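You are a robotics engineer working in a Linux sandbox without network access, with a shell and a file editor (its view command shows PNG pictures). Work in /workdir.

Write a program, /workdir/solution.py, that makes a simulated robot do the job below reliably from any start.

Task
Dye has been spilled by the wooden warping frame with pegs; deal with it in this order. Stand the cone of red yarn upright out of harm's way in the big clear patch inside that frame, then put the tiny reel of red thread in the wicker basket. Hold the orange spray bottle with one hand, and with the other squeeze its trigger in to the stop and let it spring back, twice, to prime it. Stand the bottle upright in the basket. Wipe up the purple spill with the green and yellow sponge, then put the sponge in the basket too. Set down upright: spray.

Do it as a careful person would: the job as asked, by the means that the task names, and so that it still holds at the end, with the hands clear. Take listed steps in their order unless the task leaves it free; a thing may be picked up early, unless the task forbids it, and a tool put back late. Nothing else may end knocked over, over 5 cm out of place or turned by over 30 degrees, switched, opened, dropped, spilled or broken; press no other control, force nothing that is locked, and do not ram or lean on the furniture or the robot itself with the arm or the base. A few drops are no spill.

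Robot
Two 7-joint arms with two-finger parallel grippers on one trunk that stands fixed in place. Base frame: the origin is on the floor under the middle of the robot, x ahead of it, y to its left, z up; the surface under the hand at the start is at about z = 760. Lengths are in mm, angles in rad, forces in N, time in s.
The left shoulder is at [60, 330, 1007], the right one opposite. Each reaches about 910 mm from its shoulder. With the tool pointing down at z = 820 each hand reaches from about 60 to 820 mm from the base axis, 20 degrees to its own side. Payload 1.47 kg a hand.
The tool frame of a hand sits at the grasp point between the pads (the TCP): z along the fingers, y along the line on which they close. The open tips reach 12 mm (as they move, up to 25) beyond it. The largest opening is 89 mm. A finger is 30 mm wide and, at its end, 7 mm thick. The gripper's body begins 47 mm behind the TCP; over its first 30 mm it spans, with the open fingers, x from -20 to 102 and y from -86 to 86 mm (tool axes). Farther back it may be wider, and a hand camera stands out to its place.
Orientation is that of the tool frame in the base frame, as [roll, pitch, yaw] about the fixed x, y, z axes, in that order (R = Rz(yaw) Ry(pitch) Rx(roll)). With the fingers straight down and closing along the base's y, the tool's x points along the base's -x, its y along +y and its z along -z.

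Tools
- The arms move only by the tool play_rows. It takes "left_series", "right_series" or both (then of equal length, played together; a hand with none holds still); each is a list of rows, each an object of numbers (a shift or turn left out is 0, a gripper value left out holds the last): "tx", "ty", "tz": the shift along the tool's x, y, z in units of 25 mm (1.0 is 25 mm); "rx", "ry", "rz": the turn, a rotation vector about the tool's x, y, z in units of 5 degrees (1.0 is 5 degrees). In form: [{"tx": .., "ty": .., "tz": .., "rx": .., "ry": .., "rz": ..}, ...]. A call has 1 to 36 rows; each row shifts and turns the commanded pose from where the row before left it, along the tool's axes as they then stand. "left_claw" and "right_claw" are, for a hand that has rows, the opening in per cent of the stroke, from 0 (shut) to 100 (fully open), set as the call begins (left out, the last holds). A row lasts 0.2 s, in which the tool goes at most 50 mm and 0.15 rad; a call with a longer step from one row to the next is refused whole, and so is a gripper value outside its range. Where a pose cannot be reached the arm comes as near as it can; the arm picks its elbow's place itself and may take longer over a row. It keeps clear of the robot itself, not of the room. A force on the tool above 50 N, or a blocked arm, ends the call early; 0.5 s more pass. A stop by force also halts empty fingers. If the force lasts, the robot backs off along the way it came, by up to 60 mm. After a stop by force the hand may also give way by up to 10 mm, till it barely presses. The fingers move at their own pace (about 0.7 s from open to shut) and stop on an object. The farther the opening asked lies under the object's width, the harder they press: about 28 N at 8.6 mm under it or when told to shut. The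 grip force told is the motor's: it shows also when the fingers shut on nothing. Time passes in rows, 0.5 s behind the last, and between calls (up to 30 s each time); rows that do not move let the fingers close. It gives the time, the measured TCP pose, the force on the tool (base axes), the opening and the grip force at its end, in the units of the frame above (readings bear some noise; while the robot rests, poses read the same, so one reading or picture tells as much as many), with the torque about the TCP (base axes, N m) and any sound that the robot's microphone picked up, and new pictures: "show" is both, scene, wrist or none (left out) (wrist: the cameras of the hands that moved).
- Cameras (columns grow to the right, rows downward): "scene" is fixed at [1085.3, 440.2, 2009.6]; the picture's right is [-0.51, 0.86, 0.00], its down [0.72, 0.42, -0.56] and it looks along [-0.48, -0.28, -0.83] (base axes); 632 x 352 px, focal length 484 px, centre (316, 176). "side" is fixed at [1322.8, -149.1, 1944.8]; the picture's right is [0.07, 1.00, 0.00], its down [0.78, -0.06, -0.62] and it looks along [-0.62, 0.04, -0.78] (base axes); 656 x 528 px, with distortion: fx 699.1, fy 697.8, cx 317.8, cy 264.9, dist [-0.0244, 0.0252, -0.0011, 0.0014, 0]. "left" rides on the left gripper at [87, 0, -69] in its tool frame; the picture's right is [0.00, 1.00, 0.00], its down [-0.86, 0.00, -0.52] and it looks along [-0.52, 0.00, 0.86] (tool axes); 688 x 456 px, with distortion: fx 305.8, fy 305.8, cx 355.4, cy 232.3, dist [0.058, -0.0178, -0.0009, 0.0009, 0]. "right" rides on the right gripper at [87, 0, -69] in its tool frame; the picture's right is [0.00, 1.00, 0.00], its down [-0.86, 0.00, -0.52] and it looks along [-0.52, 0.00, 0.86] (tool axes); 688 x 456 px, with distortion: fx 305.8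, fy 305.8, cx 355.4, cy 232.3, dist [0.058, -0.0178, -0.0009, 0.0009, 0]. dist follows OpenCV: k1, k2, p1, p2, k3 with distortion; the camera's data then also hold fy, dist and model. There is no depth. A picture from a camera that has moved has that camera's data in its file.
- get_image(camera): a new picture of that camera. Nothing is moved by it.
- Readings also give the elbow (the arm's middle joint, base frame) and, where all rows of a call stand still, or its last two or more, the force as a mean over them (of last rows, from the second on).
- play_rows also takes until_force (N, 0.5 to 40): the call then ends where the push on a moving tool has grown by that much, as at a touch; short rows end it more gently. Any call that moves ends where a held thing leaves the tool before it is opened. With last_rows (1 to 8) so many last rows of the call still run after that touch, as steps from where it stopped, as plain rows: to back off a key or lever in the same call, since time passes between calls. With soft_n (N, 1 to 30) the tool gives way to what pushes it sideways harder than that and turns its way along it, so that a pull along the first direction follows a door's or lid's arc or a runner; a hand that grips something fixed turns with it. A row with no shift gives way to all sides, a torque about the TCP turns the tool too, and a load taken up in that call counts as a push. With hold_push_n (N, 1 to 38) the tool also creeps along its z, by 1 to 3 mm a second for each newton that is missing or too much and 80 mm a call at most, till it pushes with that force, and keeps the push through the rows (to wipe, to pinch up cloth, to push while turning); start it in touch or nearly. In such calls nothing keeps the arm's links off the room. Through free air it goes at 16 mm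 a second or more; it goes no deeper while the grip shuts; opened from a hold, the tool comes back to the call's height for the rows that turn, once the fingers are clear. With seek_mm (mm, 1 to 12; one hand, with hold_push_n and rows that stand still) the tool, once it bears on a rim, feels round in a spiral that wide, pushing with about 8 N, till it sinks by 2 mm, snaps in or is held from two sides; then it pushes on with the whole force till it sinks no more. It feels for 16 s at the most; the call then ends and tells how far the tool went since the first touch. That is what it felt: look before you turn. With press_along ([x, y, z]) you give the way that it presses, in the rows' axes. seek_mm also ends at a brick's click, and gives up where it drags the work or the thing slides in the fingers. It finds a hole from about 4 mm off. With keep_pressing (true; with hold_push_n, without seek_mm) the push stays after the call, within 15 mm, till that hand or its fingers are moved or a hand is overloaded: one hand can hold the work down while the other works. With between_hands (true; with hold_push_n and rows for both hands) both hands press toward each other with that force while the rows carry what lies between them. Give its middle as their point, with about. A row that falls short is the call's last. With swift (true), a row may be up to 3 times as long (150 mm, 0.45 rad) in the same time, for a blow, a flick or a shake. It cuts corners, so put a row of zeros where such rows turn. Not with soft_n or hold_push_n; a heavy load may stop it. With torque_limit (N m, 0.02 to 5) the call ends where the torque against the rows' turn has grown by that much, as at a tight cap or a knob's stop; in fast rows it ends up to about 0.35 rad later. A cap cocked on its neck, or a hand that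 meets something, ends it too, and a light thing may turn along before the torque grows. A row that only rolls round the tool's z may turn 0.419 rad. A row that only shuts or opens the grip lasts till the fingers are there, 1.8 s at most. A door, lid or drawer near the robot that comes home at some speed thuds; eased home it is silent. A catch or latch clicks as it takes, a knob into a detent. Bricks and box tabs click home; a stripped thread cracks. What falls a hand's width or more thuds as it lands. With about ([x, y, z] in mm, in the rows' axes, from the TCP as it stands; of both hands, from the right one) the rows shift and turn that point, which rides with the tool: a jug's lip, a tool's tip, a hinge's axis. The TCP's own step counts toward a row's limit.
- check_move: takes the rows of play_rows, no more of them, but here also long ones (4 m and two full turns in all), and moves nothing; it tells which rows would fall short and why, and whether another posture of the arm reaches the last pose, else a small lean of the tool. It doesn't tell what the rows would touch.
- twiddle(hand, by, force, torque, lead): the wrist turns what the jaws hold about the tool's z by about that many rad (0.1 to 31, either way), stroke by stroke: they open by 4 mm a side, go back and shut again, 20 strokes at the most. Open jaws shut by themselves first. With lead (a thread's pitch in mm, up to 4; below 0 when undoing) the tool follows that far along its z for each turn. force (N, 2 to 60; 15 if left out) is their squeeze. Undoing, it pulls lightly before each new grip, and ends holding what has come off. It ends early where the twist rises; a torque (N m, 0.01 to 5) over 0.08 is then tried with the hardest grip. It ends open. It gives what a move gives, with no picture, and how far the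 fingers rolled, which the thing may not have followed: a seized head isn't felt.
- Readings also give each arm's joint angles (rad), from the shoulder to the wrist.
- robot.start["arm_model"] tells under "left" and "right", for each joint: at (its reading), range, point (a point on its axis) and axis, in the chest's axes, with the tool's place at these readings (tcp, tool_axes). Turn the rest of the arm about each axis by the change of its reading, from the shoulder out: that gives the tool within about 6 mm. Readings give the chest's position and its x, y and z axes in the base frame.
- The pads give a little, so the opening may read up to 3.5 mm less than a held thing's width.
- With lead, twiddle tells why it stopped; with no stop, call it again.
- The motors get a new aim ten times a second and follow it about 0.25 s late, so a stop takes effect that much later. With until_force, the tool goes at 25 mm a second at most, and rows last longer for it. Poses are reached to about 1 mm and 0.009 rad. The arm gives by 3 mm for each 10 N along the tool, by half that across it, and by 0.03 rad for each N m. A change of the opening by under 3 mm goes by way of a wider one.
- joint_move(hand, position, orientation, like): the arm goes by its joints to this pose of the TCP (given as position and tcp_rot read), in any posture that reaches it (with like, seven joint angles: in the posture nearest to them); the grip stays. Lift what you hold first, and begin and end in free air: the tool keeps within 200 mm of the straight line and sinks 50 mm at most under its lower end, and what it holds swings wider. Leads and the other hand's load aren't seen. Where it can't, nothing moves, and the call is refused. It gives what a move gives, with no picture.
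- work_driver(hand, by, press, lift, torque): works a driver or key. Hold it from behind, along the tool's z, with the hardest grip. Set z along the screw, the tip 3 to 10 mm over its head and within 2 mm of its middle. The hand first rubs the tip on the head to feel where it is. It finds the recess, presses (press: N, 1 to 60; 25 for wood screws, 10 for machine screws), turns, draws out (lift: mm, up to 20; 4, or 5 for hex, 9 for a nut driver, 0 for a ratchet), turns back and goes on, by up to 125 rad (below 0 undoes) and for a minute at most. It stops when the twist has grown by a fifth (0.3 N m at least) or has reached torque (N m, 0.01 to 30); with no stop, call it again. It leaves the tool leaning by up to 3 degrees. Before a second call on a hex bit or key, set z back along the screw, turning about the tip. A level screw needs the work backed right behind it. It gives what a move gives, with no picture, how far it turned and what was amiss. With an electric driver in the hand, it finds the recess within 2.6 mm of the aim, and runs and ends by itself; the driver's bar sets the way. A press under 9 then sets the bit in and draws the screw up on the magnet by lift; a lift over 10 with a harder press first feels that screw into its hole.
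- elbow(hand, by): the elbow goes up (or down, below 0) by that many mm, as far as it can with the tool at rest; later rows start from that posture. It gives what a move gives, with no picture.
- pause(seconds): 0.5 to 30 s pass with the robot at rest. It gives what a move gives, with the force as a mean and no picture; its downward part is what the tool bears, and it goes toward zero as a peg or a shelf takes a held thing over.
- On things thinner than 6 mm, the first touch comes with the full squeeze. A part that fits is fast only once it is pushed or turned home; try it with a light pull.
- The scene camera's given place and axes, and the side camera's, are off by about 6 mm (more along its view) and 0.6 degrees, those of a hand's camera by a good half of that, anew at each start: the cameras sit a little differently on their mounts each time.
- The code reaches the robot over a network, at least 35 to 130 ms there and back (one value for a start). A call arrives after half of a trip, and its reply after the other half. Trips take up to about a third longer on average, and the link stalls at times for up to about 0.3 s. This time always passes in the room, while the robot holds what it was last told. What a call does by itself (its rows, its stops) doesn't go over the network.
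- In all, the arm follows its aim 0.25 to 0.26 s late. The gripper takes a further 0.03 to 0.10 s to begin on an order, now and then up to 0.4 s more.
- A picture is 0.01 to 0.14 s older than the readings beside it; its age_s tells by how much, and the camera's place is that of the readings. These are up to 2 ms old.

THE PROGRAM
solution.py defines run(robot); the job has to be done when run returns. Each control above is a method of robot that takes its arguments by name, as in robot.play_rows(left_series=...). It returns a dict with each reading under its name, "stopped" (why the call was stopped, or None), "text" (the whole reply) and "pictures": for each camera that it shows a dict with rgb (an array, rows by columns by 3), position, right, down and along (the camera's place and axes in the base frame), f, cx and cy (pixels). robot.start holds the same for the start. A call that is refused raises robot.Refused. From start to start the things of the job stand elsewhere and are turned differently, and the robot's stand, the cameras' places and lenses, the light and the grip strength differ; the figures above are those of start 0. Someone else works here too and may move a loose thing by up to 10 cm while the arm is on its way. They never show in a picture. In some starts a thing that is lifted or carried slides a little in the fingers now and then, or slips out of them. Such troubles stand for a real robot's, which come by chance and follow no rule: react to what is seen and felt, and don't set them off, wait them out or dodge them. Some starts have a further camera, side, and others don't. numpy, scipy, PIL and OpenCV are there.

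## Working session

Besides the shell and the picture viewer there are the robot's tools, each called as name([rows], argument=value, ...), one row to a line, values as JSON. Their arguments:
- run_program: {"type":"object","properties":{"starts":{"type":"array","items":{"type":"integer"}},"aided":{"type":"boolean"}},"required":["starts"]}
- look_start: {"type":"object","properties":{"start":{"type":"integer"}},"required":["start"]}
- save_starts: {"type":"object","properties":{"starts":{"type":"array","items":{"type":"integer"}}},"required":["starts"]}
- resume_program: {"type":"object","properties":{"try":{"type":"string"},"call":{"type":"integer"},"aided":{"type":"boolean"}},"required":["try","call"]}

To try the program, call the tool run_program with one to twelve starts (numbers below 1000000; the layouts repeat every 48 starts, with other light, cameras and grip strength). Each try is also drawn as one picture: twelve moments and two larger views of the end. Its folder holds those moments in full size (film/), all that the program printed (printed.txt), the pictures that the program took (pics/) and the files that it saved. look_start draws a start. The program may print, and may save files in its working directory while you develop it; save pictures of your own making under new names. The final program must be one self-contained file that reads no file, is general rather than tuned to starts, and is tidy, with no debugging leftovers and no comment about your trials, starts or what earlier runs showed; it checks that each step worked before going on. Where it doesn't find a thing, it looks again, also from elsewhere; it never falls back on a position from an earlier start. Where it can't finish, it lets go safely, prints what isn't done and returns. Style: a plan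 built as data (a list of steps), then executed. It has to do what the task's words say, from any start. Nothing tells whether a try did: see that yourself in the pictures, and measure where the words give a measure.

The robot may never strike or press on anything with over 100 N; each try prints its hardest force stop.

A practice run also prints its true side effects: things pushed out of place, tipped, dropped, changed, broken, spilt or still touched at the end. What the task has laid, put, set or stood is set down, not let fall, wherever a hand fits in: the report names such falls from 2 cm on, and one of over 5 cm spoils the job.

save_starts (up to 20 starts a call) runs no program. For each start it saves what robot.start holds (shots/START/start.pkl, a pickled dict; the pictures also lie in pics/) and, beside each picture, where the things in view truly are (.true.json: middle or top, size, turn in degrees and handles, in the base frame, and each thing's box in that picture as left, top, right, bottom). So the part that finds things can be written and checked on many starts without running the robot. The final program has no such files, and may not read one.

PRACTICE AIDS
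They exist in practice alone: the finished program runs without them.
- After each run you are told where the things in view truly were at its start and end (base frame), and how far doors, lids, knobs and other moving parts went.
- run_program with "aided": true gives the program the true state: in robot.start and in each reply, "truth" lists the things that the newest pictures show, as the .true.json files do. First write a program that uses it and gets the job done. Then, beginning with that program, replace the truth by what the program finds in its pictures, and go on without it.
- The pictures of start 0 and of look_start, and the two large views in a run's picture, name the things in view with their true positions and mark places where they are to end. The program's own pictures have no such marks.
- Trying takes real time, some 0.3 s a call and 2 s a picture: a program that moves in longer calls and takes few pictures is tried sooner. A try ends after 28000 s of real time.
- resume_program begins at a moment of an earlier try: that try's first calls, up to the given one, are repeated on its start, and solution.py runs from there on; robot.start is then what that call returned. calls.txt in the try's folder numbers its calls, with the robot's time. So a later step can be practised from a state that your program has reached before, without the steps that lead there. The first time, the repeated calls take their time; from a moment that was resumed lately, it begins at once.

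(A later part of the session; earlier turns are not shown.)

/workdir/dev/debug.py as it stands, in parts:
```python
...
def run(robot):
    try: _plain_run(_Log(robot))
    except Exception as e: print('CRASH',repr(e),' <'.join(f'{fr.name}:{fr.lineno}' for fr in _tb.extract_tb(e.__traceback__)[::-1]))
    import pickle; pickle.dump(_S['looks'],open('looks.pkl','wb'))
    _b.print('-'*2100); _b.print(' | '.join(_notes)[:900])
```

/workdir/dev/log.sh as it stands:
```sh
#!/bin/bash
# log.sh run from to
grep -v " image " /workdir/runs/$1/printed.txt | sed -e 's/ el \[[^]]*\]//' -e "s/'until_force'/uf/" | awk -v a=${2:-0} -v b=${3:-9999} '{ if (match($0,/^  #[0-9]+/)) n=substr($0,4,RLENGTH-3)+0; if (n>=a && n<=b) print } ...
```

run_program(starts=[5,8,9,10,11,12], aided=true)

```text
start 5: the program ran to its end; ended at 380 s after 213 calls; force stops 0; side effects: none; picture: runs/019_start5/film.png
truly, at the start (base frame, mm): small yarn cone middle [464.0, 99.0, 847.0], turned 164.0 degrees; space inside the warping board top [700.0, 120.0, 760.0], turned -90.0 degrees; thread spool middle [446.0, -178.0, 781.0], turned -61.0 degrees; wicker basket middle [350.0, 308.0, 805.0], turned 165.0 degrees; stain remover spray middle [259.0, -203.0, 782.0], turned -38.0 degrees; stain remover spray trigger middle [194.0, -238.0, 775.0], turned to -0.0 degrees (shut 0.0, open 20.0); basket top [350.0, 308.0, 768.0], turned 165.0 degrees; sponge middle [288.0, 58.0, 776.0]; taut yarn hank middle [576.0, 0.0, 813.0], turned -90.0 degrees
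truly, at the end (base frame, mm): small yarn cone middle [695.0, 100.0, 847.0], turned 178.0 degrees; space inside the warping board top [700.0, 120.0, 760.0], turned -90.0 degrees; thread spool middle [375.0, 258.0, 789.0], turned -62.0 degrees; wicker basket middle [350.0, 308.0, 805.0], turned 165.0 degrees; stain remover spray middle [300.0, 290.0, 880.0], turned -60.0 degrees; stain remover spray trigger middle [284.0, 317.0, 948.0], turned to -0.0 degrees (shut 0.0, open 20.0); basket top [350.0, 308.0, 768.0], turned 165.0 degrees; sponge middle [375.0, 320.0, 784.0]
truly, parts that move: stain remover spray trigger turns from 0 (shut) to 20 (open) degrees: -0 at the start, -0 to 20 on the way, -0 at the end; yarn scale tare button slides from 0 (shut) to 2 (open) mm: -0 at the start, -0 to -0 on the way, -0 at the end
, 97, 760]
  #212 t=379 l 15r  at [351, 510, 1100] tilt 0 w 73.6 g 0 F [-0.1, 0.1, -0.3] el [-59, 439, 1257] [move <travel <park]  
  #213 elbow {'hand': 'left', 'by': 35.40000000000009} -> [-48, 386, 1276] 
The job is done.
-------------------------------------------------------------------------------------------------------------------------------------------------------------------------------------------------------------------------------------------------------------------------------------------------------------------------------------------------------------------------------------------------------------------------------------------------------------------------------------------------------------------------------------------------------------------------------------------------------------------------------------------------------------------------------------------------------------------------------------------------------------------------------------------------------------------------------------------------------------------------------------------------------------------------------------------------------------------------------------------------------------------------------------------------------------------------------------------------------------------------------------------------------------------------------------------------------------------------------------------------------------------------------------------------------------------------------------------------------------------------------------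-----------------------------------------------------------------------------------------------------------------------------------------------------------------------------------------------------------------------------------------------------------------------------------------------------------------------------------------------------------------------------------------------------------------------------------------------------------------------------------------------------------------------------------------------------------------------------------------------------------------------------------------------------------------------------------------------------------------------------------------------------------------------------------------------
#107 the trigger did not go to its stop | #118 the bottle is not where the hand should hold it | #129 the bottle is not where the hand should hold it | #213 The job is done.

start 8: the program ran to its end; ended at 361 s after 198 calls; force stops 0; side effects: none; picture: runs/019_start8/film.png
truly, at the start (base frame, mm): small yarn cone middle [550.0, 30.0, 847.0], turned -90.0 degrees; space inside the warping board top [800.0, 70.0, 760.0], turned -90.0 degrees; thread spool middle [336.0, -339.0, 781.0], turned 125.0 degrees; wicker basket middle [422.0, 212.0, 805.0], turned -66.0 degrees; stain remover spray middle [412.0, -218.0, 872.0], turned -145.0 degrees; stain remover spray trigger middle [437.0, -200.0, 940.0], turned to -0.0 degrees (shut 0.0, open 20.0); basket top [422.0, 212.0, 768.0], turned -66.0 degrees; sponge middle [400.0, -41.0, 776.0]
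truly, at the end (base frame, mm): small yarn cone middle [819.0, 51.0, 847.0], turned -75.0 degrees; space inside the warping board top [800.0, 70.0, 760.0], turned -90.0 degrees; thread spool middle [444.0, 265.0, 789.0], turned 74.0 degrees; wicker basket middle [422.0, 212.0, 805.0], turned -66.0 degrees; stain remover spray middle [370.0, 222.0, 880.0], turned 69.0 degrees; stain remover spray trigger middle [359.0, 193.0, 948.0], turned to -0.0 degrees (shut 0.0, open 20.0); basket top [422.0, 212.0, 768.0], turned -66.0 degrees; sponge middle [443.0, 201.0, 784.0]
truly, parts that move: stain remover spray trigger turns from 0 (shut) to 20 (open) degrees: -0 at the start, -0 to 20 on the way, -0 at the end
<look <_dlook <look_at]
     look ('left',) 0.1s: bottle[370, 220, 880] e[0, -2, 0] a-1; basket[427, 211, 804] e[5, -1, 0] a0; sponge[448, 201, 784] e[5, 0, 0] a-0; reel[447, 265, 790] e[3, 0, 0]  
   done cpu 0s dye 0 patch [817, 52, 760]
  #198 t=361 l 17r  at [349, 509, 1099] tilt 0 w 74.0 g 0 F [-0.7, 0.4, -0.3] el [-4, 274, 1293] [move <travel <park]  
The job is done.
--------------------------------------------------------------------------------------------------------------------------------------------------------------------------------------------------------------------------------------------------------------------------------------------------------------------------------------------------------------------------------------------------------------------------------------------------------------------------------------------------------------------------------------------------------------------------------------------------------------------------------------------------------------------------------------------------------------------------------------------------------------------------------------------------------------------------------------------------------------------------------------------------------------------------------------------------------------------------------------------------------------------------------------------------------------------------------------------------------------------------------------------------------------------------------------------------------------------------------------------------------------------------------------------------------------------------------------------------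----------------------------------------------------------------------------------------------------------------------------------------------------------------------------------------------------------------------------------------------------------------------------------------------------------------------------------------------------------------------------------------------------------------------------------------------------------------------------------------------------------------------------------------------------------------------------------------------------------------------------------------------------------------------------------------------------------------------------------------------------------------------------------------------------------------------------------
#198 The job is done.

start 9: the program ran to its end; ended at 320 s after 174 calls; force stops 0; side effects: none; picture: runs/019_start9/film.png
truly, at the start (base frame, mm): small yarn cone middle [514.0, 45.0, 847.0], turned 36.0 degrees; space inside the warping board top [800.0, 70.0, 760.0], turned -90.0 degrees; thread spool middle [392.0, -236.0, 781.0], turned -146.0 degrees; wicker basket middle [431.0, 238.0, 805.0], turned -104.0 degrees; stain remover spray middle [373.0, -355.0, 872.0], turned 15.0 degrees; stain remover spray trigger middle [343.0, -363.0, 940.0], turned to -0.0 degrees (shut 0.0, open 20.0); basket top [431.0, 238.0, 768.0], turned -104.0 degrees; sponge middle [400.0, -92.0, 776.0]
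truly, at the end (base frame, mm): small yarn cone middle [802.0, 51.0, 847.0], turned 51.0 degrees; space inside the warping board top [800.0, 70.0, 760.0], turned -90.0 degrees; thread spool middle [478.0, 270.0, 789.0], turned -53.0 degrees; wicker basket middle [430.0, 238.0, 805.0], turned -103.0 degrees; stain remover spray middle [395.0, 279.0, 880.0], turned 31.0 degrees; stain remover spray trigger middle [369.0, 263.0, 948.0], turned to -0.0 degrees (shut 0.0, open 20.0); basket top [430.0, 238.0, 768.0], turned -103.0 degrees; sponge middle [447.0, 221.0, 784.0]
truly, parts that move: stain remover spray trigger turns from 0 (shut) to 20 (open) degrees: -0 at the start, -0 to 20 on the way, -0 at the end
ew <look <_dlook <look_at]
     look ('left',) 0.1s: bottle[400, 280, 880] e[5, 1, 0] a1; basket[436, 239, 804] e[6, 1, 0] a-0; sponge[454, 222, 784] e[7, 1, 0] a0; reel[484, 272, 790] e[6, 2, 0]  
   done cpu 1s dye 0 patch [803, 49, 760]
  #174 t=320 l 17r  at [350, 511, 1098] tilt 0 w 73.5 g 0 F [0.1, -0.1, 0.9] el [-24, 316, 1289] [move <travel <park]  
The job is done.
------------------------------------------------------------------------------------------------------------------------------------------------------------------------------------------------------------------------------------------------------------------------------------------------------------------------------------------------------------------------------------------------------------------------------------------------------------------------------------------------------------------------------------------------------------------------------------------------------------------------------------------------------------------------------------------------------------------------------------------------------------------------------------------------------------------------------------------------------------------------------------------------------------------------------------------------------------------------------------------------------------------------------------------------------------------------------------------------------------------------------------------------------------------------------------------------------------------------------------------------------------------------------------------------------------------------------------------------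------------------------------------------------------------------------------------------------------------------------------------------------------------------------------------------------------------------------------------------------------------------------------------------------------------------------------------------------------------------------------------------------------------------------------------------------------------------------------------------------------------------------------------------------------------------------------------------------------------------------------------------------------------------------------------------------------------------------------------------------------------------------------------------------------------------------------------
#174 The job is done.

start 10: the program ran to its end; ended at 359 s after 204 calls; force stops 0; side effects: none; picture: runs/019_start10/film.png
truly, at the start (base frame, mm): small yarn cone middle [442.0, 43.0, 847.0], turned -108.0 degrees; space inside the warping board top [750.0, 70.0, 760.0], turned -90.0 degrees; thread spool middle [404.0, -350.0, 781.0], turned -122.0 degrees; wicker basket middle [369.0, 233.0, 805.0], turned 105.0 degrees; stain remover spray middle [400.0, -483.0, 872.0], turned 66.0 degrees; stain remover spray trigger middle [387.0, -511.0, 940.0], turned to -0.0 degrees (shut 0.0, open 20.0); basket top [369.0, 233.0, 768.0], turned 105.0 degrees; sponge middle [299.0, -133.0, 776.0]; taut yarn hank middle [626.0, -50.0, 813.0], turned -90.0 degrees
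truly, at the end (base frame, mm): small yarn cone middle [741.0, 46.0, 847.0], turned -92.0 degrees; space inside the warping board top [750.0, 70.0, 760.0], turned -90.0 degrees; thread spool middle [395.0, 271.0, 789.0], turned -3.0 degrees; wicker basket middle [369.0, 233.0, 805.0], turned 105.0 degrees; stain remover spray middle [328.0, 267.0, 880.0], turned -120.0 degrees; stain remover spray trigger middle [344.0, 294.0, 948.0], turned to -0.0 degrees (shut 0.0, open 20.0); basket top [369.0, 233.0, 768.0], turned 105.0 degrees; sponge middle [387.0, 222.0, 784.0]; yarn scale tare button middle [594.0, 705.0, 781.0], slid to -0.0 (shut 0.0, open 2.0)
truly, parts that move: stain remover spray trigger turns from 0 (shut) to 20 (open) degrees: -0 at the start, -0 to 20 on the way, -0 at the end; yarn scale tare button slides from 0 (shut) to 2 (open) mm: -0 at the start, -0 to -0 on the way, -0 at the end
ook <_dlook <look_at]
     look ('left',) 0.1s: bottle[330, 266, 880] e[2, -1, 0] a2; basket[369, 231, 804] e[0, -2, 0] a-0; sponge[388, 219, 784] e[1, -3, 0] a1; reel[395, 268, 790] e[0, -3, 0]  
   done cpu 1s dye 0 patch [746, 45, 760]
  #204 t=359 l 17r  at [352, 511, 1100] tilt 0 w 74.2 g 0 F [-0.5, 0.2, -0.3] el [-46, 371, 1281] [move <travel <park]  
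The job is done.
------------------------------------------------------------------------------------------------------------------------------------------------------------------------------------------------------------------------------------------------------------------------------------------------------------------------------------------------------------------------------------------------------------------------------------------------------------------------------------------------------------------------------------------------------------------------------------------------------------------------------------------------------------------------------------------------------------------------------------------------------------------------------------------------------------------------------------------------------------------------------------------------------------------------------------------------------------------------------------------------------------------------------------------------------------------------------------------------------------------------------------------------------------------------------------------------------------------------------------------------------------------------------------------------------------------------------------------------------------------------------------------------------------------------------------------------------------------------------------------------------------------------------------------------------------------------------------------------------------------------------------------------------------------------------------------------------------------------------------------------------------------------------------------------------------------------------------------------------------------------------------------------------------------------------------------------------------------------------------------------------------------------------------------------------------------------------------------------------------------------------------------------------------------------------------
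#204 The job is done.

start 11: the program ran to its end; ended at 427 s after 250 calls; force stops 0; side effects: none; picture: runs/019_start11/film.png
truly, at the start (base frame, mm): small yarn cone middle [500.0, 30.0, 847.0], turned -90.0 degrees; space inside the warping board top [750.0, 70.0, 760.0], turned -90.0 degrees; thread spool middle [369.0, -167.0, 781.0], turned -122.0 degrees; wicker basket middle [391.0, 244.0, 805.0], turned -33.0 degrees; stain remover spray middle [358.0, -336.0, 872.0], turned 147.0 degrees; stain remover spray trigger middle [383.0, -353.0, 940.0], turned to -0.0 degrees (shut 0.0, open 20.0); basket top [391.0, 244.0, 768.0], turned -33.0 degrees; sponge middle [363.0, -33.0, 776.0]; taut yarn hank middle [626.0, -50.0, 813.0], turned -90.0 degrees
truly, at the end (base frame, mm): small yarn cone middle [751.0, 47.0, 847.0], turned -92.0 degrees; space inside the warping board top [750.0, 70.0, 760.0], turned -90.0 degrees; thread spool middle [403.0, 187.0, 789.0], turned -140.0 degrees; wicker basket middle [391.0, 244.0, 805.0], turned -33.0 degrees; stain remover spray middle [342.0, 223.0, 880.0], turned 101.0 degrees; stain remover spray trigger middle [348.0, 193.0, 948.0], turned to -0.0 degrees (shut 0.0, open 20.0); basket top [391.0, 244.0, 768.0], turned -33.0 degrees; sponge middle [411.0, 254.0, 784.0]
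truly, parts that move: stain remover spray trigger turns from 0 (shut) to 20 (open) degrees: -0 at the start, -0 to 20 on the way, -0 at the end
-1; reel[405, 187, 790] e[2, 0, 0]  
   done cpu 0s dye 0 patch [752, 44, 760]
  #249 t=426 l 17r  at [352, 512, 1098] tilt 0 w 73.6 g 0 F [0.3, -0.3, 0.6] el [-55, 437, 1259] [move <travel <park]  
  #250 elbow {'hand': 'left', 'by': 32.80000000000018} -> [-46, 381, 1281] 
The job is done.
------------------------------------------------------------------------------------------------------------------------------------------------------------------------------------------------------------------------------------------------------------------------------------------------------------------------------------------------------------------------------------------------------------------------------------------------------------------------------------------------------------------------------------------------------------------------------------------------------------------------------------------------------------------------------------------------------------------------------------------------------------------------------------------------------------------------------------------------------------------------------------------------------------------------------------------------------------------------------------------------------------------------------------------------------------------------------------------------------------------------------------------------------------------------------------------------------------------------------------------------------------------------------------------------------------------------------------------------------------------------------------------------------------------------------------------------------------------------------------------------------------------------------------------------------------------------------------------------------------------------------------------------------------------------------------------------------------------------------------------------------------------------------------------------------------------------------------------------------------------------------------------------------------------------------------------------------------------------------------------------------------------------------------------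------------------------------------------------------------------------------------------------------------------------------------------
#172 the sponge slid in the fingers | #201 there is no room to set the sponge down | #250 The job is done.

start 12: the program ran to its end; ended at 336 s after 202 calls; force stops 0; side effects: none; picture: runs/019_start12/film.png
truly, at the start (base frame, mm): small yarn cone middle [486.0, 53.0, 847.0], turned 175.0 degrees; space inside the warping board top [750.0, 70.0, 760.0], turned -90.0 degrees; thread spool middle [396.0, -266.0, 781.0], turned 118.0 degrees; wicker basket middle [406.0, 251.0, 805.0], turned -179.0 degrees; stain remover spray middle [318.0, -357.0, 872.0], turned -67.0 degrees; stain remover spray trigger middle [305.0, -329.0, 940.0], turned to -0.0 degrees (shut 0.0, open 20.0); basket top [406.0, 251.0, 768.0], turned -179.0 degrees; sponge middle [341.0, -122.0, 776.0]; taut yarn hank middle [626.0, -50.0, 813.0], turned -90.0 degrees
truly, at the end (base frame, mm): small yarn cone middle [751.0, 44.0, 847.0], turned 160.0 degrees; space inside the warping board top [750.0, 70.0, 760.0], turned -90.0 degrees; thread spool middle [447.0, 298.0, 789.0], turned -125.0 degrees; wicker basket middle [406.0, 255.0, 805.0], turned 180.0 degrees; stain remover spray middle [377.0, 299.0, 880.0], turned -135.0 degrees; stain remover spray trigger middle [399.0, 321.0, 948.0], turned to -0.0 degrees (shut 0.0, open 20.0); basket top [406.0, 255.0, 768.0], turned 180.0 degrees; sponge middle [426.0, 234.0, 784.0]
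truly, parts that move: stain remover spray trigger turns from 0 (shut) to 20 (open) degrees: -0 at the start, -0 to 20 on the way, -0 at the end; yarn scale tare button slides from 0 (shut) to 2 (open) mm: -0 at the start, -0 to -0 on the way, -0 at the end
w <look <_dlook <look_at]
     look ('left',) 0.1s: bottle[379, 300, 880] e[2, 1, 0] a1; basket[409, 254, 804] e[3, -1, 0] a0; sponge[429, 235, 784] e[3, 1, 0] a-0; reel[449, 298, 790] e[2, 0, 0]  
   done cpu 1s dye 0 patch [750, 43, 760]
  #202 t=336 l 16r  at [350, 509, 1098] tilt 0 w 73.8 g 0 F [0.4, -0.4, 0.3] el [-24, 312, 1291] [move <travel <park]  
The job is done.
------------------------------------------------------------------------------------------------------------------------------------------------------------------------------------------------------------------------------------------------------------------------------------------------------------------------------------------------------------------------------------------------------------------------------------------------------------------------------------------------------------------------------------------------------------------------------------------------------------------------------------------------------------------------------------------------------------------------------------------------------------------------------------------------------------------------------------------------------------------------------------------------------------------------------------------------------------------------------------------------------------------------------------------------------------------------------------------------------------------------------------------------------------------------------------------------------------------------------------------------------------------------------------------------------------------------------------------------------------------------------------------------------------------------------------------------------------------------------------------------------------------------------------------------------------------------------------------------------------------------------------------------------------------------------------------------------------------------------------------------------------------------------------------------------------------------------------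------------------------------------------------------------------------------------------------------------------------------------------------------------------------------------------------------------------------------------------------------------------------------------------------------------------------------------------------
#202 The job is done.
```

```bash
cd /workdir/dev; sed -i "s/'-'\*2100/'-'*2560/" debug.py; sed -i 's/ | cut -c1-${4:-270}/ | sed -E "s, <[a-z_]+\\],],; s,STOP stopped in row [0-9]+ .[a-z]+ hand.: the force on the tool ch.*,TOUCH," | cut -c1-${4:-270}/' log.sh; ./log.sh 019_start5 58 152 190 | grep -v "recover\|park"
```

```text
  #61 t=112 l 2r {'left_claw': 50.6} at [351, 509, 1099] tilt 0 w 45.3 g 0 F [-0.3, -0.9, -0.1] [fingers <take]  
  #62 t=119 l 31r  at [227, -260, 1033] tilt 5 w 45.3 g 0 F [-0.1, -0.4, 0.8] [move <travel]  
     look ('left',) 0.1s: bottle[255, -203, 782] sl95 e[-4, 0, 0] Tsl95; sponge[285, 52, 776] e[-3, -6, 0] a-0  
  #64 t=120 l 1r  at [226, -256, 1033] tilt 5 w 45.3 g 0 F [-0.2, -0.9, 1.1] [move <take]  
  #65 t=128 l 36r {uf: 6.0} at [236, -244, 853] tilt 5 w 45.3 g 0 F [0.6, 0.8, 0.0] [move <feel]  
  #66 t=129 l 3r {uf: 6.0} at [236, -242, 838] tilt 5 w 45.3 g 0 F [0.3, -0.2, 0.5] [move <feel]  
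     look ('left',) 0.1s: bottle[256, -201, 782] sl95 e[-3, 2, 0] Tsl95  
  #68 t=132 l 9r {uf: 6.0} at [240, -238, 797] tilt 5 w 45.3 g 0 F [1.0, -0.4, 0.4] [move <feel]  
     look ('left',) 0.1s: bottle[255, -200, 782] sl95 e[-4, 3, 0] Tsl95  
  #70 t=134 l 2r {'left_claw': 0.0} at [240, -238, 797] tilt 5 w 32.6 g 25 F [-0.4, 0.0, 1.0] [fingers <take]  
  #72 t=140 l 28r  at [342, -104, 914] tilt 90 w 32.6 g 26 F [0.1, -0.8, -5.2] [move <tip_up]  
  #73 t=142 l 13r {uf: 3.0} at [342, -104, 911] tilt 90 w 32.6 g 26 F [0.0, -0.3, -4.0] [move <lower] TOUCH
  #74 t=143 l 2r {'left_claw': 50.6} at [342, -104, 912] tilt 90 w 45.2 g 0 F [0.8, 0.7, -0.6] [fingers <let_go]  
  #75 t=144 l 4r  at [377, -58, 911] tilt 90 w 45.2 g 0 F [-0.1, -0.4, -0.6] [move <back_off]  
     look ('left',) 0.6s: bottle[311, -132, 872] e[-2, 5, 0] a-8  
  #78 t=147 l 2r {'left_claw': 78.7} at [377, -58, 911] tilt 90 w 70.5 g 0 F [-0.2, -0.8, 0.8] [fingers <take]  
  #79 t=152 l 20r  at [318, -140, 1044] tilt 10 w 70.1 g 0 F [0.6, -1.0, -0.7] [move <travel]  
     look ('left',) 0.1s: bottle[313, -140, 872] e[-1, -4, 0] a0; basket[348, 304, 804] e[-2, -4, 0] a1; sponge[286, 54, 776] e[-2, -4, 0] a1  
  #81 t=153 l 2r  at [321, -147, 1043] tilt 10 w 70.1 g 0 F [0.6, 0.6, 0.9] [move <take]  
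  #82 t=155 l 5r {uf: 6.0} at [319, -144, 1021] tilt 10 w 70.1 g 0 F [-0.2, 0.4, -0.2] [move <feel]  
     look ('left',) 0.1s: bottle[314, -140, 872] e[0, -4, 0] a-0; basket[348, 304, 804] e[-2, -4, 0] a1; sponge[290, 54, 776] e[2, -4, 0] a1  
  #84 t=158 l 10r {uf: 6.0} at [319, -145, 977] tilt 10 w 70.1 g 0 F [0.5, -0.6, 0.2] [move <feel]  
     look ('left',) 0.2s: bottle[312, -138, 872] e[-2, -2, 0] a-0; basket[349, 304, 804] e[-1, -4, 0] a3; sponge[290, 54, 776] e[2, -4, 0] a1  
  #86 t=159 l 1r {uf: 6.0} at [319, -144, 974] tilt 10 w 70.1 g 0 F [-0.1, 0.5, 0.2] [move <feel]  
  #87 t=160 l 2r {'left_claw': 0.0} at [319, -144, 974] tilt 10 w 24.2 g 26 F [0.2, 1.5, -0.5] [fingers <take]  
  #88 t=161 l 3r  at [320, -143, 992] tilt 10 w 24.2 g 26 F [0.4, 0.3, -5.9] [move <take_for]  
  #89 t=164 l 10r  at [441, -50, 989] tilt 10 w 24.2 g 26 F [0.0, -0.5, -4.9] [move <travel]  
  #90 t=165 r 2r {'right_claw': 100.0} at [351, -510, 1100] tilt 0 w 88.7 g 0 F [1.1, -0.5, 0.8] [fingers <prime]  
  #91 t=169 r 17r  at [428, -140, 935] tilt 90 w 88.7 g 0 F [-0.2, 0.1, 0.6] [move <prime]  
  #93 t=171 r 3r  at [430, -110, 927] tilt 90 w 88.7 g 0 F [-0.5, 0.3, -0.5] [move <prime]  
  #94 t=174 r 13r {uf: 6.0} at [427, -48, 928] tilt 90 w 88.7 g 0 F [-1.1, -0.1, -0.4] [move <feel]  
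  #95 t=175 r 2r  at [430, -48, 929] tilt 90 w 88.7 g 0 F [0.0, 0.4, 0.3] [move <prime]  
  #96 t=176 r 2r {'right_claw': 0.0} at [432, -50, 928] tilt 90 w 49.8 g 26 F [3.2, -4.1, 0.0] [fingers <prime]  heard: click
  #97 t=178 r 2r {'right_claw': 87.6} at [430, -48, 929] tilt 90 w 78.3 g 0 F [0.3, -0.1, 0.0] [fingers <prime]  
  #100 t=181 r 4r  at [429, -50, 919] tilt 90 w 78.3 g 0 F [-0.3, 0.1, 0.2] [move <prime]  
  #101 t=182 r 2r {'right_claw': 0.0} at [431, -53, 920] tilt 90 w 34.7 g 26 F [5.0, -1.4, 0.1] [fingers <prime]  heard: click
  #102 t=185 r 2r {'right_claw': 87.6} at [433, -53, 920] tilt 90 w 77.8 g 0 F [-0.5, 0.6, -0.5] [fingers <prime]  
  #104 t=188 r 2r {'right_claw': 100.0} at [433, -53, 920] tilt 90 w 89.0 g 0 F [0.3, -0.2, 0.4] [fingers <prime]  
  #105 t=190 r 8r  at [428, -138, 930] tilt 90 w 89.0 g 0 F [0.2, 0.1, -0.1] [move <prime]  
  #106 t=192 r 6r  at [428, -141, 1134] tilt 90 w 89.0 g 0 F [-0.7, 0.3, -0.8] [move <prime]  
  #107 t=195 r 15r  at [352, -509, 1098] tilt 0 w 89.0 g 0 F [0.0, 0.2, -1.0] [move <travel]  
prime the spray bottle: the trigger did not go to its stop
     look ('scene', 'left', 'right') 0.2s: cone[695, 97, 847] e[0, -3, 0]; bottle*[425, -50, 879] sl4 e[0, 0, -10] Tsl5; basket[349, 304, 804] e[-1, -4, 0] a3; sponge[289, 55, 776] e[1, -3, 
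  #111 t=198 l 4r  at [438, -50, 1000] tilt 14 w 24.2 g 26 F [-0.6, 0.1, -4.8] [move <travel]  
  #112 t=199 r 2r {'right_claw': 100.0} at [352, -509, 1098] tilt 0 w 89.0 g 0 F [-0.1, -0.1, 0.6] [fingers <prime]  
  #113 t=203 r 17r  at [421, -140, 928] tilt 90 w 89.0 g 0 F [0.7, -0.3, -0.2] [move <prime]  
  #115 t=204 r 2r {'right_claw': 100.0} at [421, -140, 929] tilt 90 w 89.0 g 0 F [0.1, 0.5, 0.9] [fingers <prime]  
  #116 t=205 r 1r  at [424, -141, 933] tilt 89 w 89.0 g 0 F [-0.4, -0.5, -0.3] [move <prime]  
  #117 t=207 r 6r  at [426, -140, 1134] tilt 89 w 89.0 g 0 F [0.6, 0.2, 0.6] [move <prime]  
  #118 t=210 r 15r  at [347, -508, 1100] tilt 1 w 89.0 g 0 F [0.5, -1.2, 0.4] [move <travel]  
prime the spray bottle: the bottle is not where the hand should hold it
     look ('scene', 'left', 'right') 0.2s: cone[695, 97, 847] e[0, -3, 0]; bottle*[428, -50, 888] e[0, 0, -10] a-0; basket[349, 304, 804] e[-1, -4, 0] a3; sponge[289, 55, 776] e[1, -3, 0] a-
  #122 t=213 l 4r  at [440, -50, 999] tilt 14 w 24.2 g 26 F [-1.1, -0.4, -5.5] [move <travel]  
  #123 t=214 r 2r {'right_claw': 100.0} at [347, -508, 1100] tilt 1 w 89.0 g 0 F [0.0, 0.6, -0.6] [fingers <prime]  
  #124 t=218 r 17r  at [425, -141, 928] tilt 90 w 89.0 g 0 F [0.2, -0.4, 0.7] [move <prime]  
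  #126 t=219 r 2r {'right_claw': 100.0} at [424, -141, 929] tilt 90 w 89.0 g 0 F [-0.5, -0.1, -0.7] [fingers <prime]  
  #127 t=220 r 1r  at [426, -140, 932] tilt 90 w 89.0 g 0 F [-0.7, 0.2, 0.3] [move <prime]  
  #128 t=222 r 6r  at [427, -140, 1130] tilt 90 w 89.0 g 0 F [-0.9, 0.1, 0.7] [move <prime]  
  #129 t=225 r 15r  at [350, -508, 1102] tilt 0 w 89.0 g 0 F [0.2, 0.5, -0.1] [move <travel]  
prime the spray bottle: the bottle is not where the hand should hold it
     look ('scene', 'left', 'right') 0.3s: cone[695, 97, 847] e[0, -3, 0]; bottle*[431, -50, 888] e[0, 0, -10] a0; basket[349, 304, 804] e[-1, -4, 0] a3; sponge[289, 55, 776] e[1, -3, 0] a-1
  #133 t=228 l 4r  at [440, -51, 999] tilt 14 w 24.2 g 26 F [0.0, -0.7, -5.3] [move <travel]  
  #134 t=229 r 2r {'right_claw': 100.0} at [350, -508, 1102] tilt 0 w 89.0 g 0 F [-0.7, -0.1, -0.3] [fingers <prime]  
  #135 t=233 r 17r  at [424, -142, 934] tilt 90 w 89.0 g 0 F [0.0, 0.0, 0.5] [move <prime]  
  #137 t=234 r 3r  at [426, -109, 938] tilt 90 w 89.0 g 0 F [0.2, -0.4, 0.3] [move <prime]  
  #138 t=237 r 12r {uf: 6.0} at [427, -50, 938] tilt 90 w 89.0 g 0 F [0.1, -1.1, -0.1] [move <feel]  
  #139 t=238 r 1r  at [427, -49, 940] tilt 90 w 89.0 g 0 F [0.3, -0.3, -0.5] [move <prime]  
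  #140 t=240 r 2r {'right_claw': 0.0} at [430, -51, 940] tilt 90 w 50.1 g 26 F [4.8, -2.0, -0.6] [fingers <prime]  heard: click
  #141 t=242 r 2r {'right_claw': 87.6} at [430, -52, 939] tilt 90 w 77.8 g 0 F [0.3, -1.0, -0.4] [fingers <prime]  
  #143 t=245 r 2r {'right_claw': 100.0} at [431, -52, 939] tilt 90 w 88.7 g 0 F [0.2, 0.0, 0.0] [fingers <prime]  
  #144 t=247 r 8r  at [426, -140, 931] tilt 90 w 88.7 g 0 F [-1.0, -0.3, 0.3] [move <prime]  
  #145 t=249 r 6r  at [427, -138, 1132] tilt 90 w 88.7 g 0 F [-0.1, -0.2, -0.2] [move <prime]  
  #146 t=253 r 15r  at [347, -512, 1097] tilt 0 w 88.7 g 0 F [0.0, 1.3, 0.4] [move <travel]  
   done cpu 5s dye 5632 patch [706, 97, 760]
== stand the spray bottle in the basket
  #148 t=258 l 20r  at [306, 276, 1095] tilt 14 w 24.2 g 26 F [-0.2, 0.0, -5.0] [move <travel]  
     look ('left',) 0.1s: bottle*[301, 284, 984] e[0, -1, -10] a-0; basket[349, 303, 804] e[-1, -5, 0] a-0; sponge[284, 53, 776] e[-4, -5, 0] a0; reel[375, 254, 790] e[-1, -4, 0]  (refit 176
  #151 t=260 l 4r  at [304, 277, 1096] tilt 14 w 24.2 g 26 F [-0.4, 0.2, -5.0] [move <travel]  
  #152 t=264 l 19r {uf: 4.0} at [305, 278, 1009] tilt 14 w 24.2 g 26 F [0.8, -0.1, -5.6] [move <lower]  
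```

```bash
cd /workdir/dev; ./log.sh 019_start11 160 240 230 | grep -v "recover\|park\|feel <take" | sed -E 's/(cone|bottle|basket|reel)\[[^;]*;//g'
```

```text
  #161 t=282 l 2r {'left_claw': 94.4} at [352, 510, 1097] tilt 0 w 83.7 g 0 F [0.6, -0.4, -0.5] [fingers <take]  
  #162 t=286 l 16r  at [399, 4, 1029] tilt 0 w 83.7 g 0 F [-0.6, -0.4, 0.0] [move <travel]  
     look ('left',) 0.5s:   sponge[401, 10, 776] e[4, 3, 0] a1; reel[406, 188, 790] e[3, 1, 0]  
  #164 t=288 l 1r  at [401, 11, 1030] tilt 0 w 83.7 g 0 F [0.0, 0.1, 0.4] [move <take]  
  #165 t=295 l 36r {uf: 6.0} at [401, 13, 851] tilt 0 w 83.7 g 0 F [-0.3, -0.8, -0.1] [move <feel]  
  #166 t=296 l 1r {uf: 6.0} at [401, 14, 846] tilt 0 w 83.7 g 0 F [-0.2, 0.1, -0.7] [move <feel]  
     look ('left',) 0.1s: sponge[399, 10, 776] e[2, 3, 0] a1  
  #168 t=299 l 10r {uf: 6.0} at [398, 10, 800] tilt 0 w 83.7 g 0 F [-0.7, -0.4, 0.3] [move <feel]  
     look ('left',) 0.1s: sponge[399, 10, 776] e[2, 3, 0] a1  
  #170 t=300 l 2r {'left_claw': 40.4} at [400, 8, 804] tilt 0 w 38.1 g 9 F [-1.3, 0.5, 6.1] [fingers <take]  
  #171 t=302 l 3r  at [399, 10, 818] tilt 0 w 51.2 g 4 F [-0.1, -0.4, -0.7] [move <take_for]  
  #172 t=303 l 2r {'left_claw': 40.4} at [399, 10, 818] tilt 0 w 37.3 g 6 F [-0.3, -0.7, -0.7] [fingers <check_grip]  
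put the sponge in the basket: the sponge slid in the fingers
     look ('scene', 'left', 'right') 0.3s:    sponge*[400, 10, 780] e[3, 1, -4] a-0; reel[410, 182, 790] e[7, -5, 0] HOLD CHA
  #177 t=307 l 14r  at [395, -24, 828] tilt 3 w 37.3 g 6 F [-0.1, -0.5, 0.7] [move <travel]  
     look ('left',) 0.1s: sponge*[398, -25, 791] e[3, -2, -4] a0  (refit 20087->20298 q0.90->0.93 d[-2, 1, -3] a1)
  #180 t=309 l 4r  at [395, -23, 828] tilt 3 w 37.3 g 6 F [-0.5, 0.3, -0.3] [move <travel]  
  #181 t=313 l 18r {uf: 3.0} at [395, -23, 810] tilt 3 w 37.5 g 6 F [-0.2, 0.3, 1.6] [move <lower] TOUCH
  #182 t=314 l 2r {'left_claw': 94.4} at [394, -23, 809] tilt 2 w 83.5 g 0 F [0.4, 0.0, -1.1] [fingers <let_go]  
  #183 t=316 l 7r  at [395, -24, 864] tilt 3 w 83.5 g 0 F [0.6, 0.2, -1.0] [move <leave]  
  #185 t=319 l 12r  at [394, -23, 1029] tilt 3 w 83.5 g 0 F [0.3, 0.1, 0.6] [move <back_off]  
     look ('left',) 0.1s:  sponge[397, -24, 776] e[3, -2, 0] a1  
  #188 t=322 l 2r {'left_claw': 94.4} at [394, -23, 1030] tilt 2 w 83.5 g 0 F [-0.3, 0.2, 0.3] [fingers <take]  
  #189 t=323 l 4r  at [396, -24, 1029] tilt 0 w 83.5 g 0 F [1.3, 0.8, 0.2] [move <travel]  
     look ('left',) 0.1s:  sponge[397, -24, 776] e[3, -2, 0] a1  
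  #191 t=324 l 1r  at [395, -25, 1030] tilt 0 w 83.5 g 0 F [-0.1, 0.1, 0.2] [move <take]  
  #192 t=332 l 36r {uf: 6.0} at [396, -25, 850] tilt 0 w 83.5 g 0 F [-0.5, -0.5, 0.5] [move <feel]  
  #193 t=332 l 1r {uf: 6.0} at [396, -24, 845] tilt 0 w 83.5 g 0 F [-0.2, 0.7, 1.3] [move <feel]  
     look ('left',) 0.1s: sponge[397, -23, 776] e[3, -1, 0] a1  
  #195 t=335 l 10r {uf: 6.0} at [396, -24, 800] tilt 0 w 83.5 g 0 F [-0.3, 0.6, 0.4] [move <feel]  
     look ('left',) 0.1s: sponge[397, -23, 776] e[3, -1, 0] a1  
  #197 t=337 l 2r {'left_claw': 40.4} at [397, -25, 804] tilt 0 w 37.4 g 9 F [-0.8, 0.8, 5.8] [fingers <take]  
  #198 t=338 l 3r  at [397, -24, 819] tilt 0 w 36.7 g 6 F [0.0, 0.4, 0.8] [move <take_for]  
  #200 t=344 l 24r  at [422, 246, 1024] tilt 0 w 36.7 g 6 F [0.5, 0.0, 0.1] [move <travel]  
     look ('left',) 0.1s:  sponge*[423, 246, 989] sl3 e[5, 1, -2] HOLD CHANGED (refit 15068->20179 q0.72->0.88 d[1, 0, -10] a3)
put the sponge in the basket: there is no room to set the sponge down
     look ('scene', 'left', 'right') 1.5s:   sponge*[423, 246, 989] sl3 e[5, 1, -2]; reel[410, 182, 790] e[7, -5, 0]  (refit 20047->20050 q0.88->0.88 d[0, 0, 0] a0
  #206 t=352 l 24r  at [399, -22, 828] tilt 3 w 36.7 g 6 F [-0.3, -0.5, -0.1] [move <travel]  
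     look ('left',) 0.1s: sponge*[402, -23, 794] e[4, -2, -1] a1  (refit 19533->20091 q0.87->0.92 d[-3, 2, -5] a4)
  #209 t=354 l 4r  at [397, -22, 825] tilt 3 w 36.7 g 6 F [0.5, 1.1, -2.1] [move <travel]  
  #210 t=357 l 18r {uf: 3.0} at [397, -21, 810] tilt 3 w 37.3 g 6 F [0.3, 0.5, 1.8] [move <lower] TOUCH
  #211 t=358 l 2r {'left_claw': 94.4} at [396, -21, 809] tilt 3 w 83.1 g 0 F [-0.2, -0.3, 0.3] [fingers <let_go]  
  #212 t=360 l 7r  at [396, -22, 864] tilt 3 w 83.1 g 0 F [0.2, -0.1, 0.1] [move <leave]  
  #214 t=364 l 12r  at [396, -24, 1031] tilt 3 w 83.1 g 0 F [-0.4, 0.3, -0.1] [move <back_off]  
     look ('left',) 0.1s:  sponge[399, -22, 776] e[3, -2, 0] a-1  
  #217 t=366 l 2r {'left_claw': 94.4} at [396, -24, 1030] tilt 3 w 83.1 g 0 F [0.3, 0.0, 0.0] [fingers <take]  
  #218 t=368 l 5r  at [389, -15, 1030] tilt 10 w 83.1 g 0 F [-0.9, 0.4, 0.6] [move <travel]  
     look ('left',) 0.1s:   sponge[399, -23, 776] e[3, -3, 0] a1  
  #220 t=369 l 1r  at [390, -16, 1029] tilt 10 w 83.1 g 0 F [-0.5, 0.4, -0.3] [move <take]  
  #221 t=377 l 36r {uf: 6.0} at [389, -15, 850] tilt 10 w 83.1 g 0 F [-0.5, -0.7, 0.6] [move <feel]  
  #222 t=378 l 1r {uf: 6.0} at [390, -15, 845] tilt 10 w 83.6 g 0 F [-0.4, 0.0, 0.1] [move <feel]  
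     look ('left',) 0.1s: sponge[399, -23, 776] e[3, -3, 0] a1  
  #224 t=380 l 10r {uf: 6.0} at [390, -14, 799] tilt 10 w 83.3 g 0 F [0.1, 0.0, 1.0] [move <feel]  
     look ('left',) 0.1s: sponge[399, -22, 776] e[3, -2, 0] a1  
  #226 t=382 l 1r {uf: 6.0} at [390, -17, 800] tilt 10 w 83.3 g 0 F [0.0, -0.2, 0.1] [move <feel]  
  #227 t=383 l 2r {'left_claw': 40.4} at [391, -18, 804] tilt 10 w 38.0 g 8 F [0.7, 0.8, 6.3] [fingers <take]  
  #228 t=384 l 3r  at [390, -17, 817] tilt 10 w 37.2 g 6 F [0.1, 0.5, -0.3] [move <take_for]  
  #230 t=390 l 23r  at [408, 245, 1062] tilt 10 w 37.2 g 5 F [-0.4, 0.8, -0.5] [move <travel]  
     look ('left',) 0.1s:  sponge*[419, 247, 1027] e[5, 1, -2] a0; reel[405, 188, 790] e[2, 1, 0] HOLD CHANGED (refit 21523->29483 q0.77->0.94 d[0, 0, -11] a3)
  #233 t=392 l 4r  at [407, 252, 1074] tilt 13 w 37.2 g 6 F [0.0, -0.2, -0.1] [move <travel]  
  #234 t=399 l 36r {uf: 4.0} at [406, 253, 896] tilt 13 w 37.2 g 6 F [0.5, -0.3, 1.0] [move <lower]  
  #235 t=402 l 9r {uf: 4.0} at [406, 252, 851] tilt 13 w 37.2 g 5 F [0.7, 1.1, -0.2] [move <lower]  
  #236 t=406 l 26r {uf: 3.0} at [407, 253, 817] tilt 13 w 37.6 g 6 F [-0.4, -0.3, 1.5] [move <lower] TOUCH
  #237 t=408 l 2r {'left_claw': 83.1} at [407, 253, 816] tilt 13 w 73.6 g 0 F [-0.7, 0.2, 0.7] [fingers <let_go]  
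  #238 t=410 l 7r  at [407, 252, 870] tilt 13 w 73.6 g 0 F [-0.2, -0.4, 0.3] [move <leave]  
  #240 t=413 l 11r  at [405, 253, 1028] tilt 13 w 73.6 g 0 F [-0.6, 0.3, 0.9] [move <back_off]  
     look ('left',) 0.1s:   sponge[415, 255, 784] e[4, 1, 0] a-0; reel[406, 189, 790] e[3, 2, 0]  
   done cpu 13s dye 0 patch [752, 44, 760]
== see that all is still in place
```

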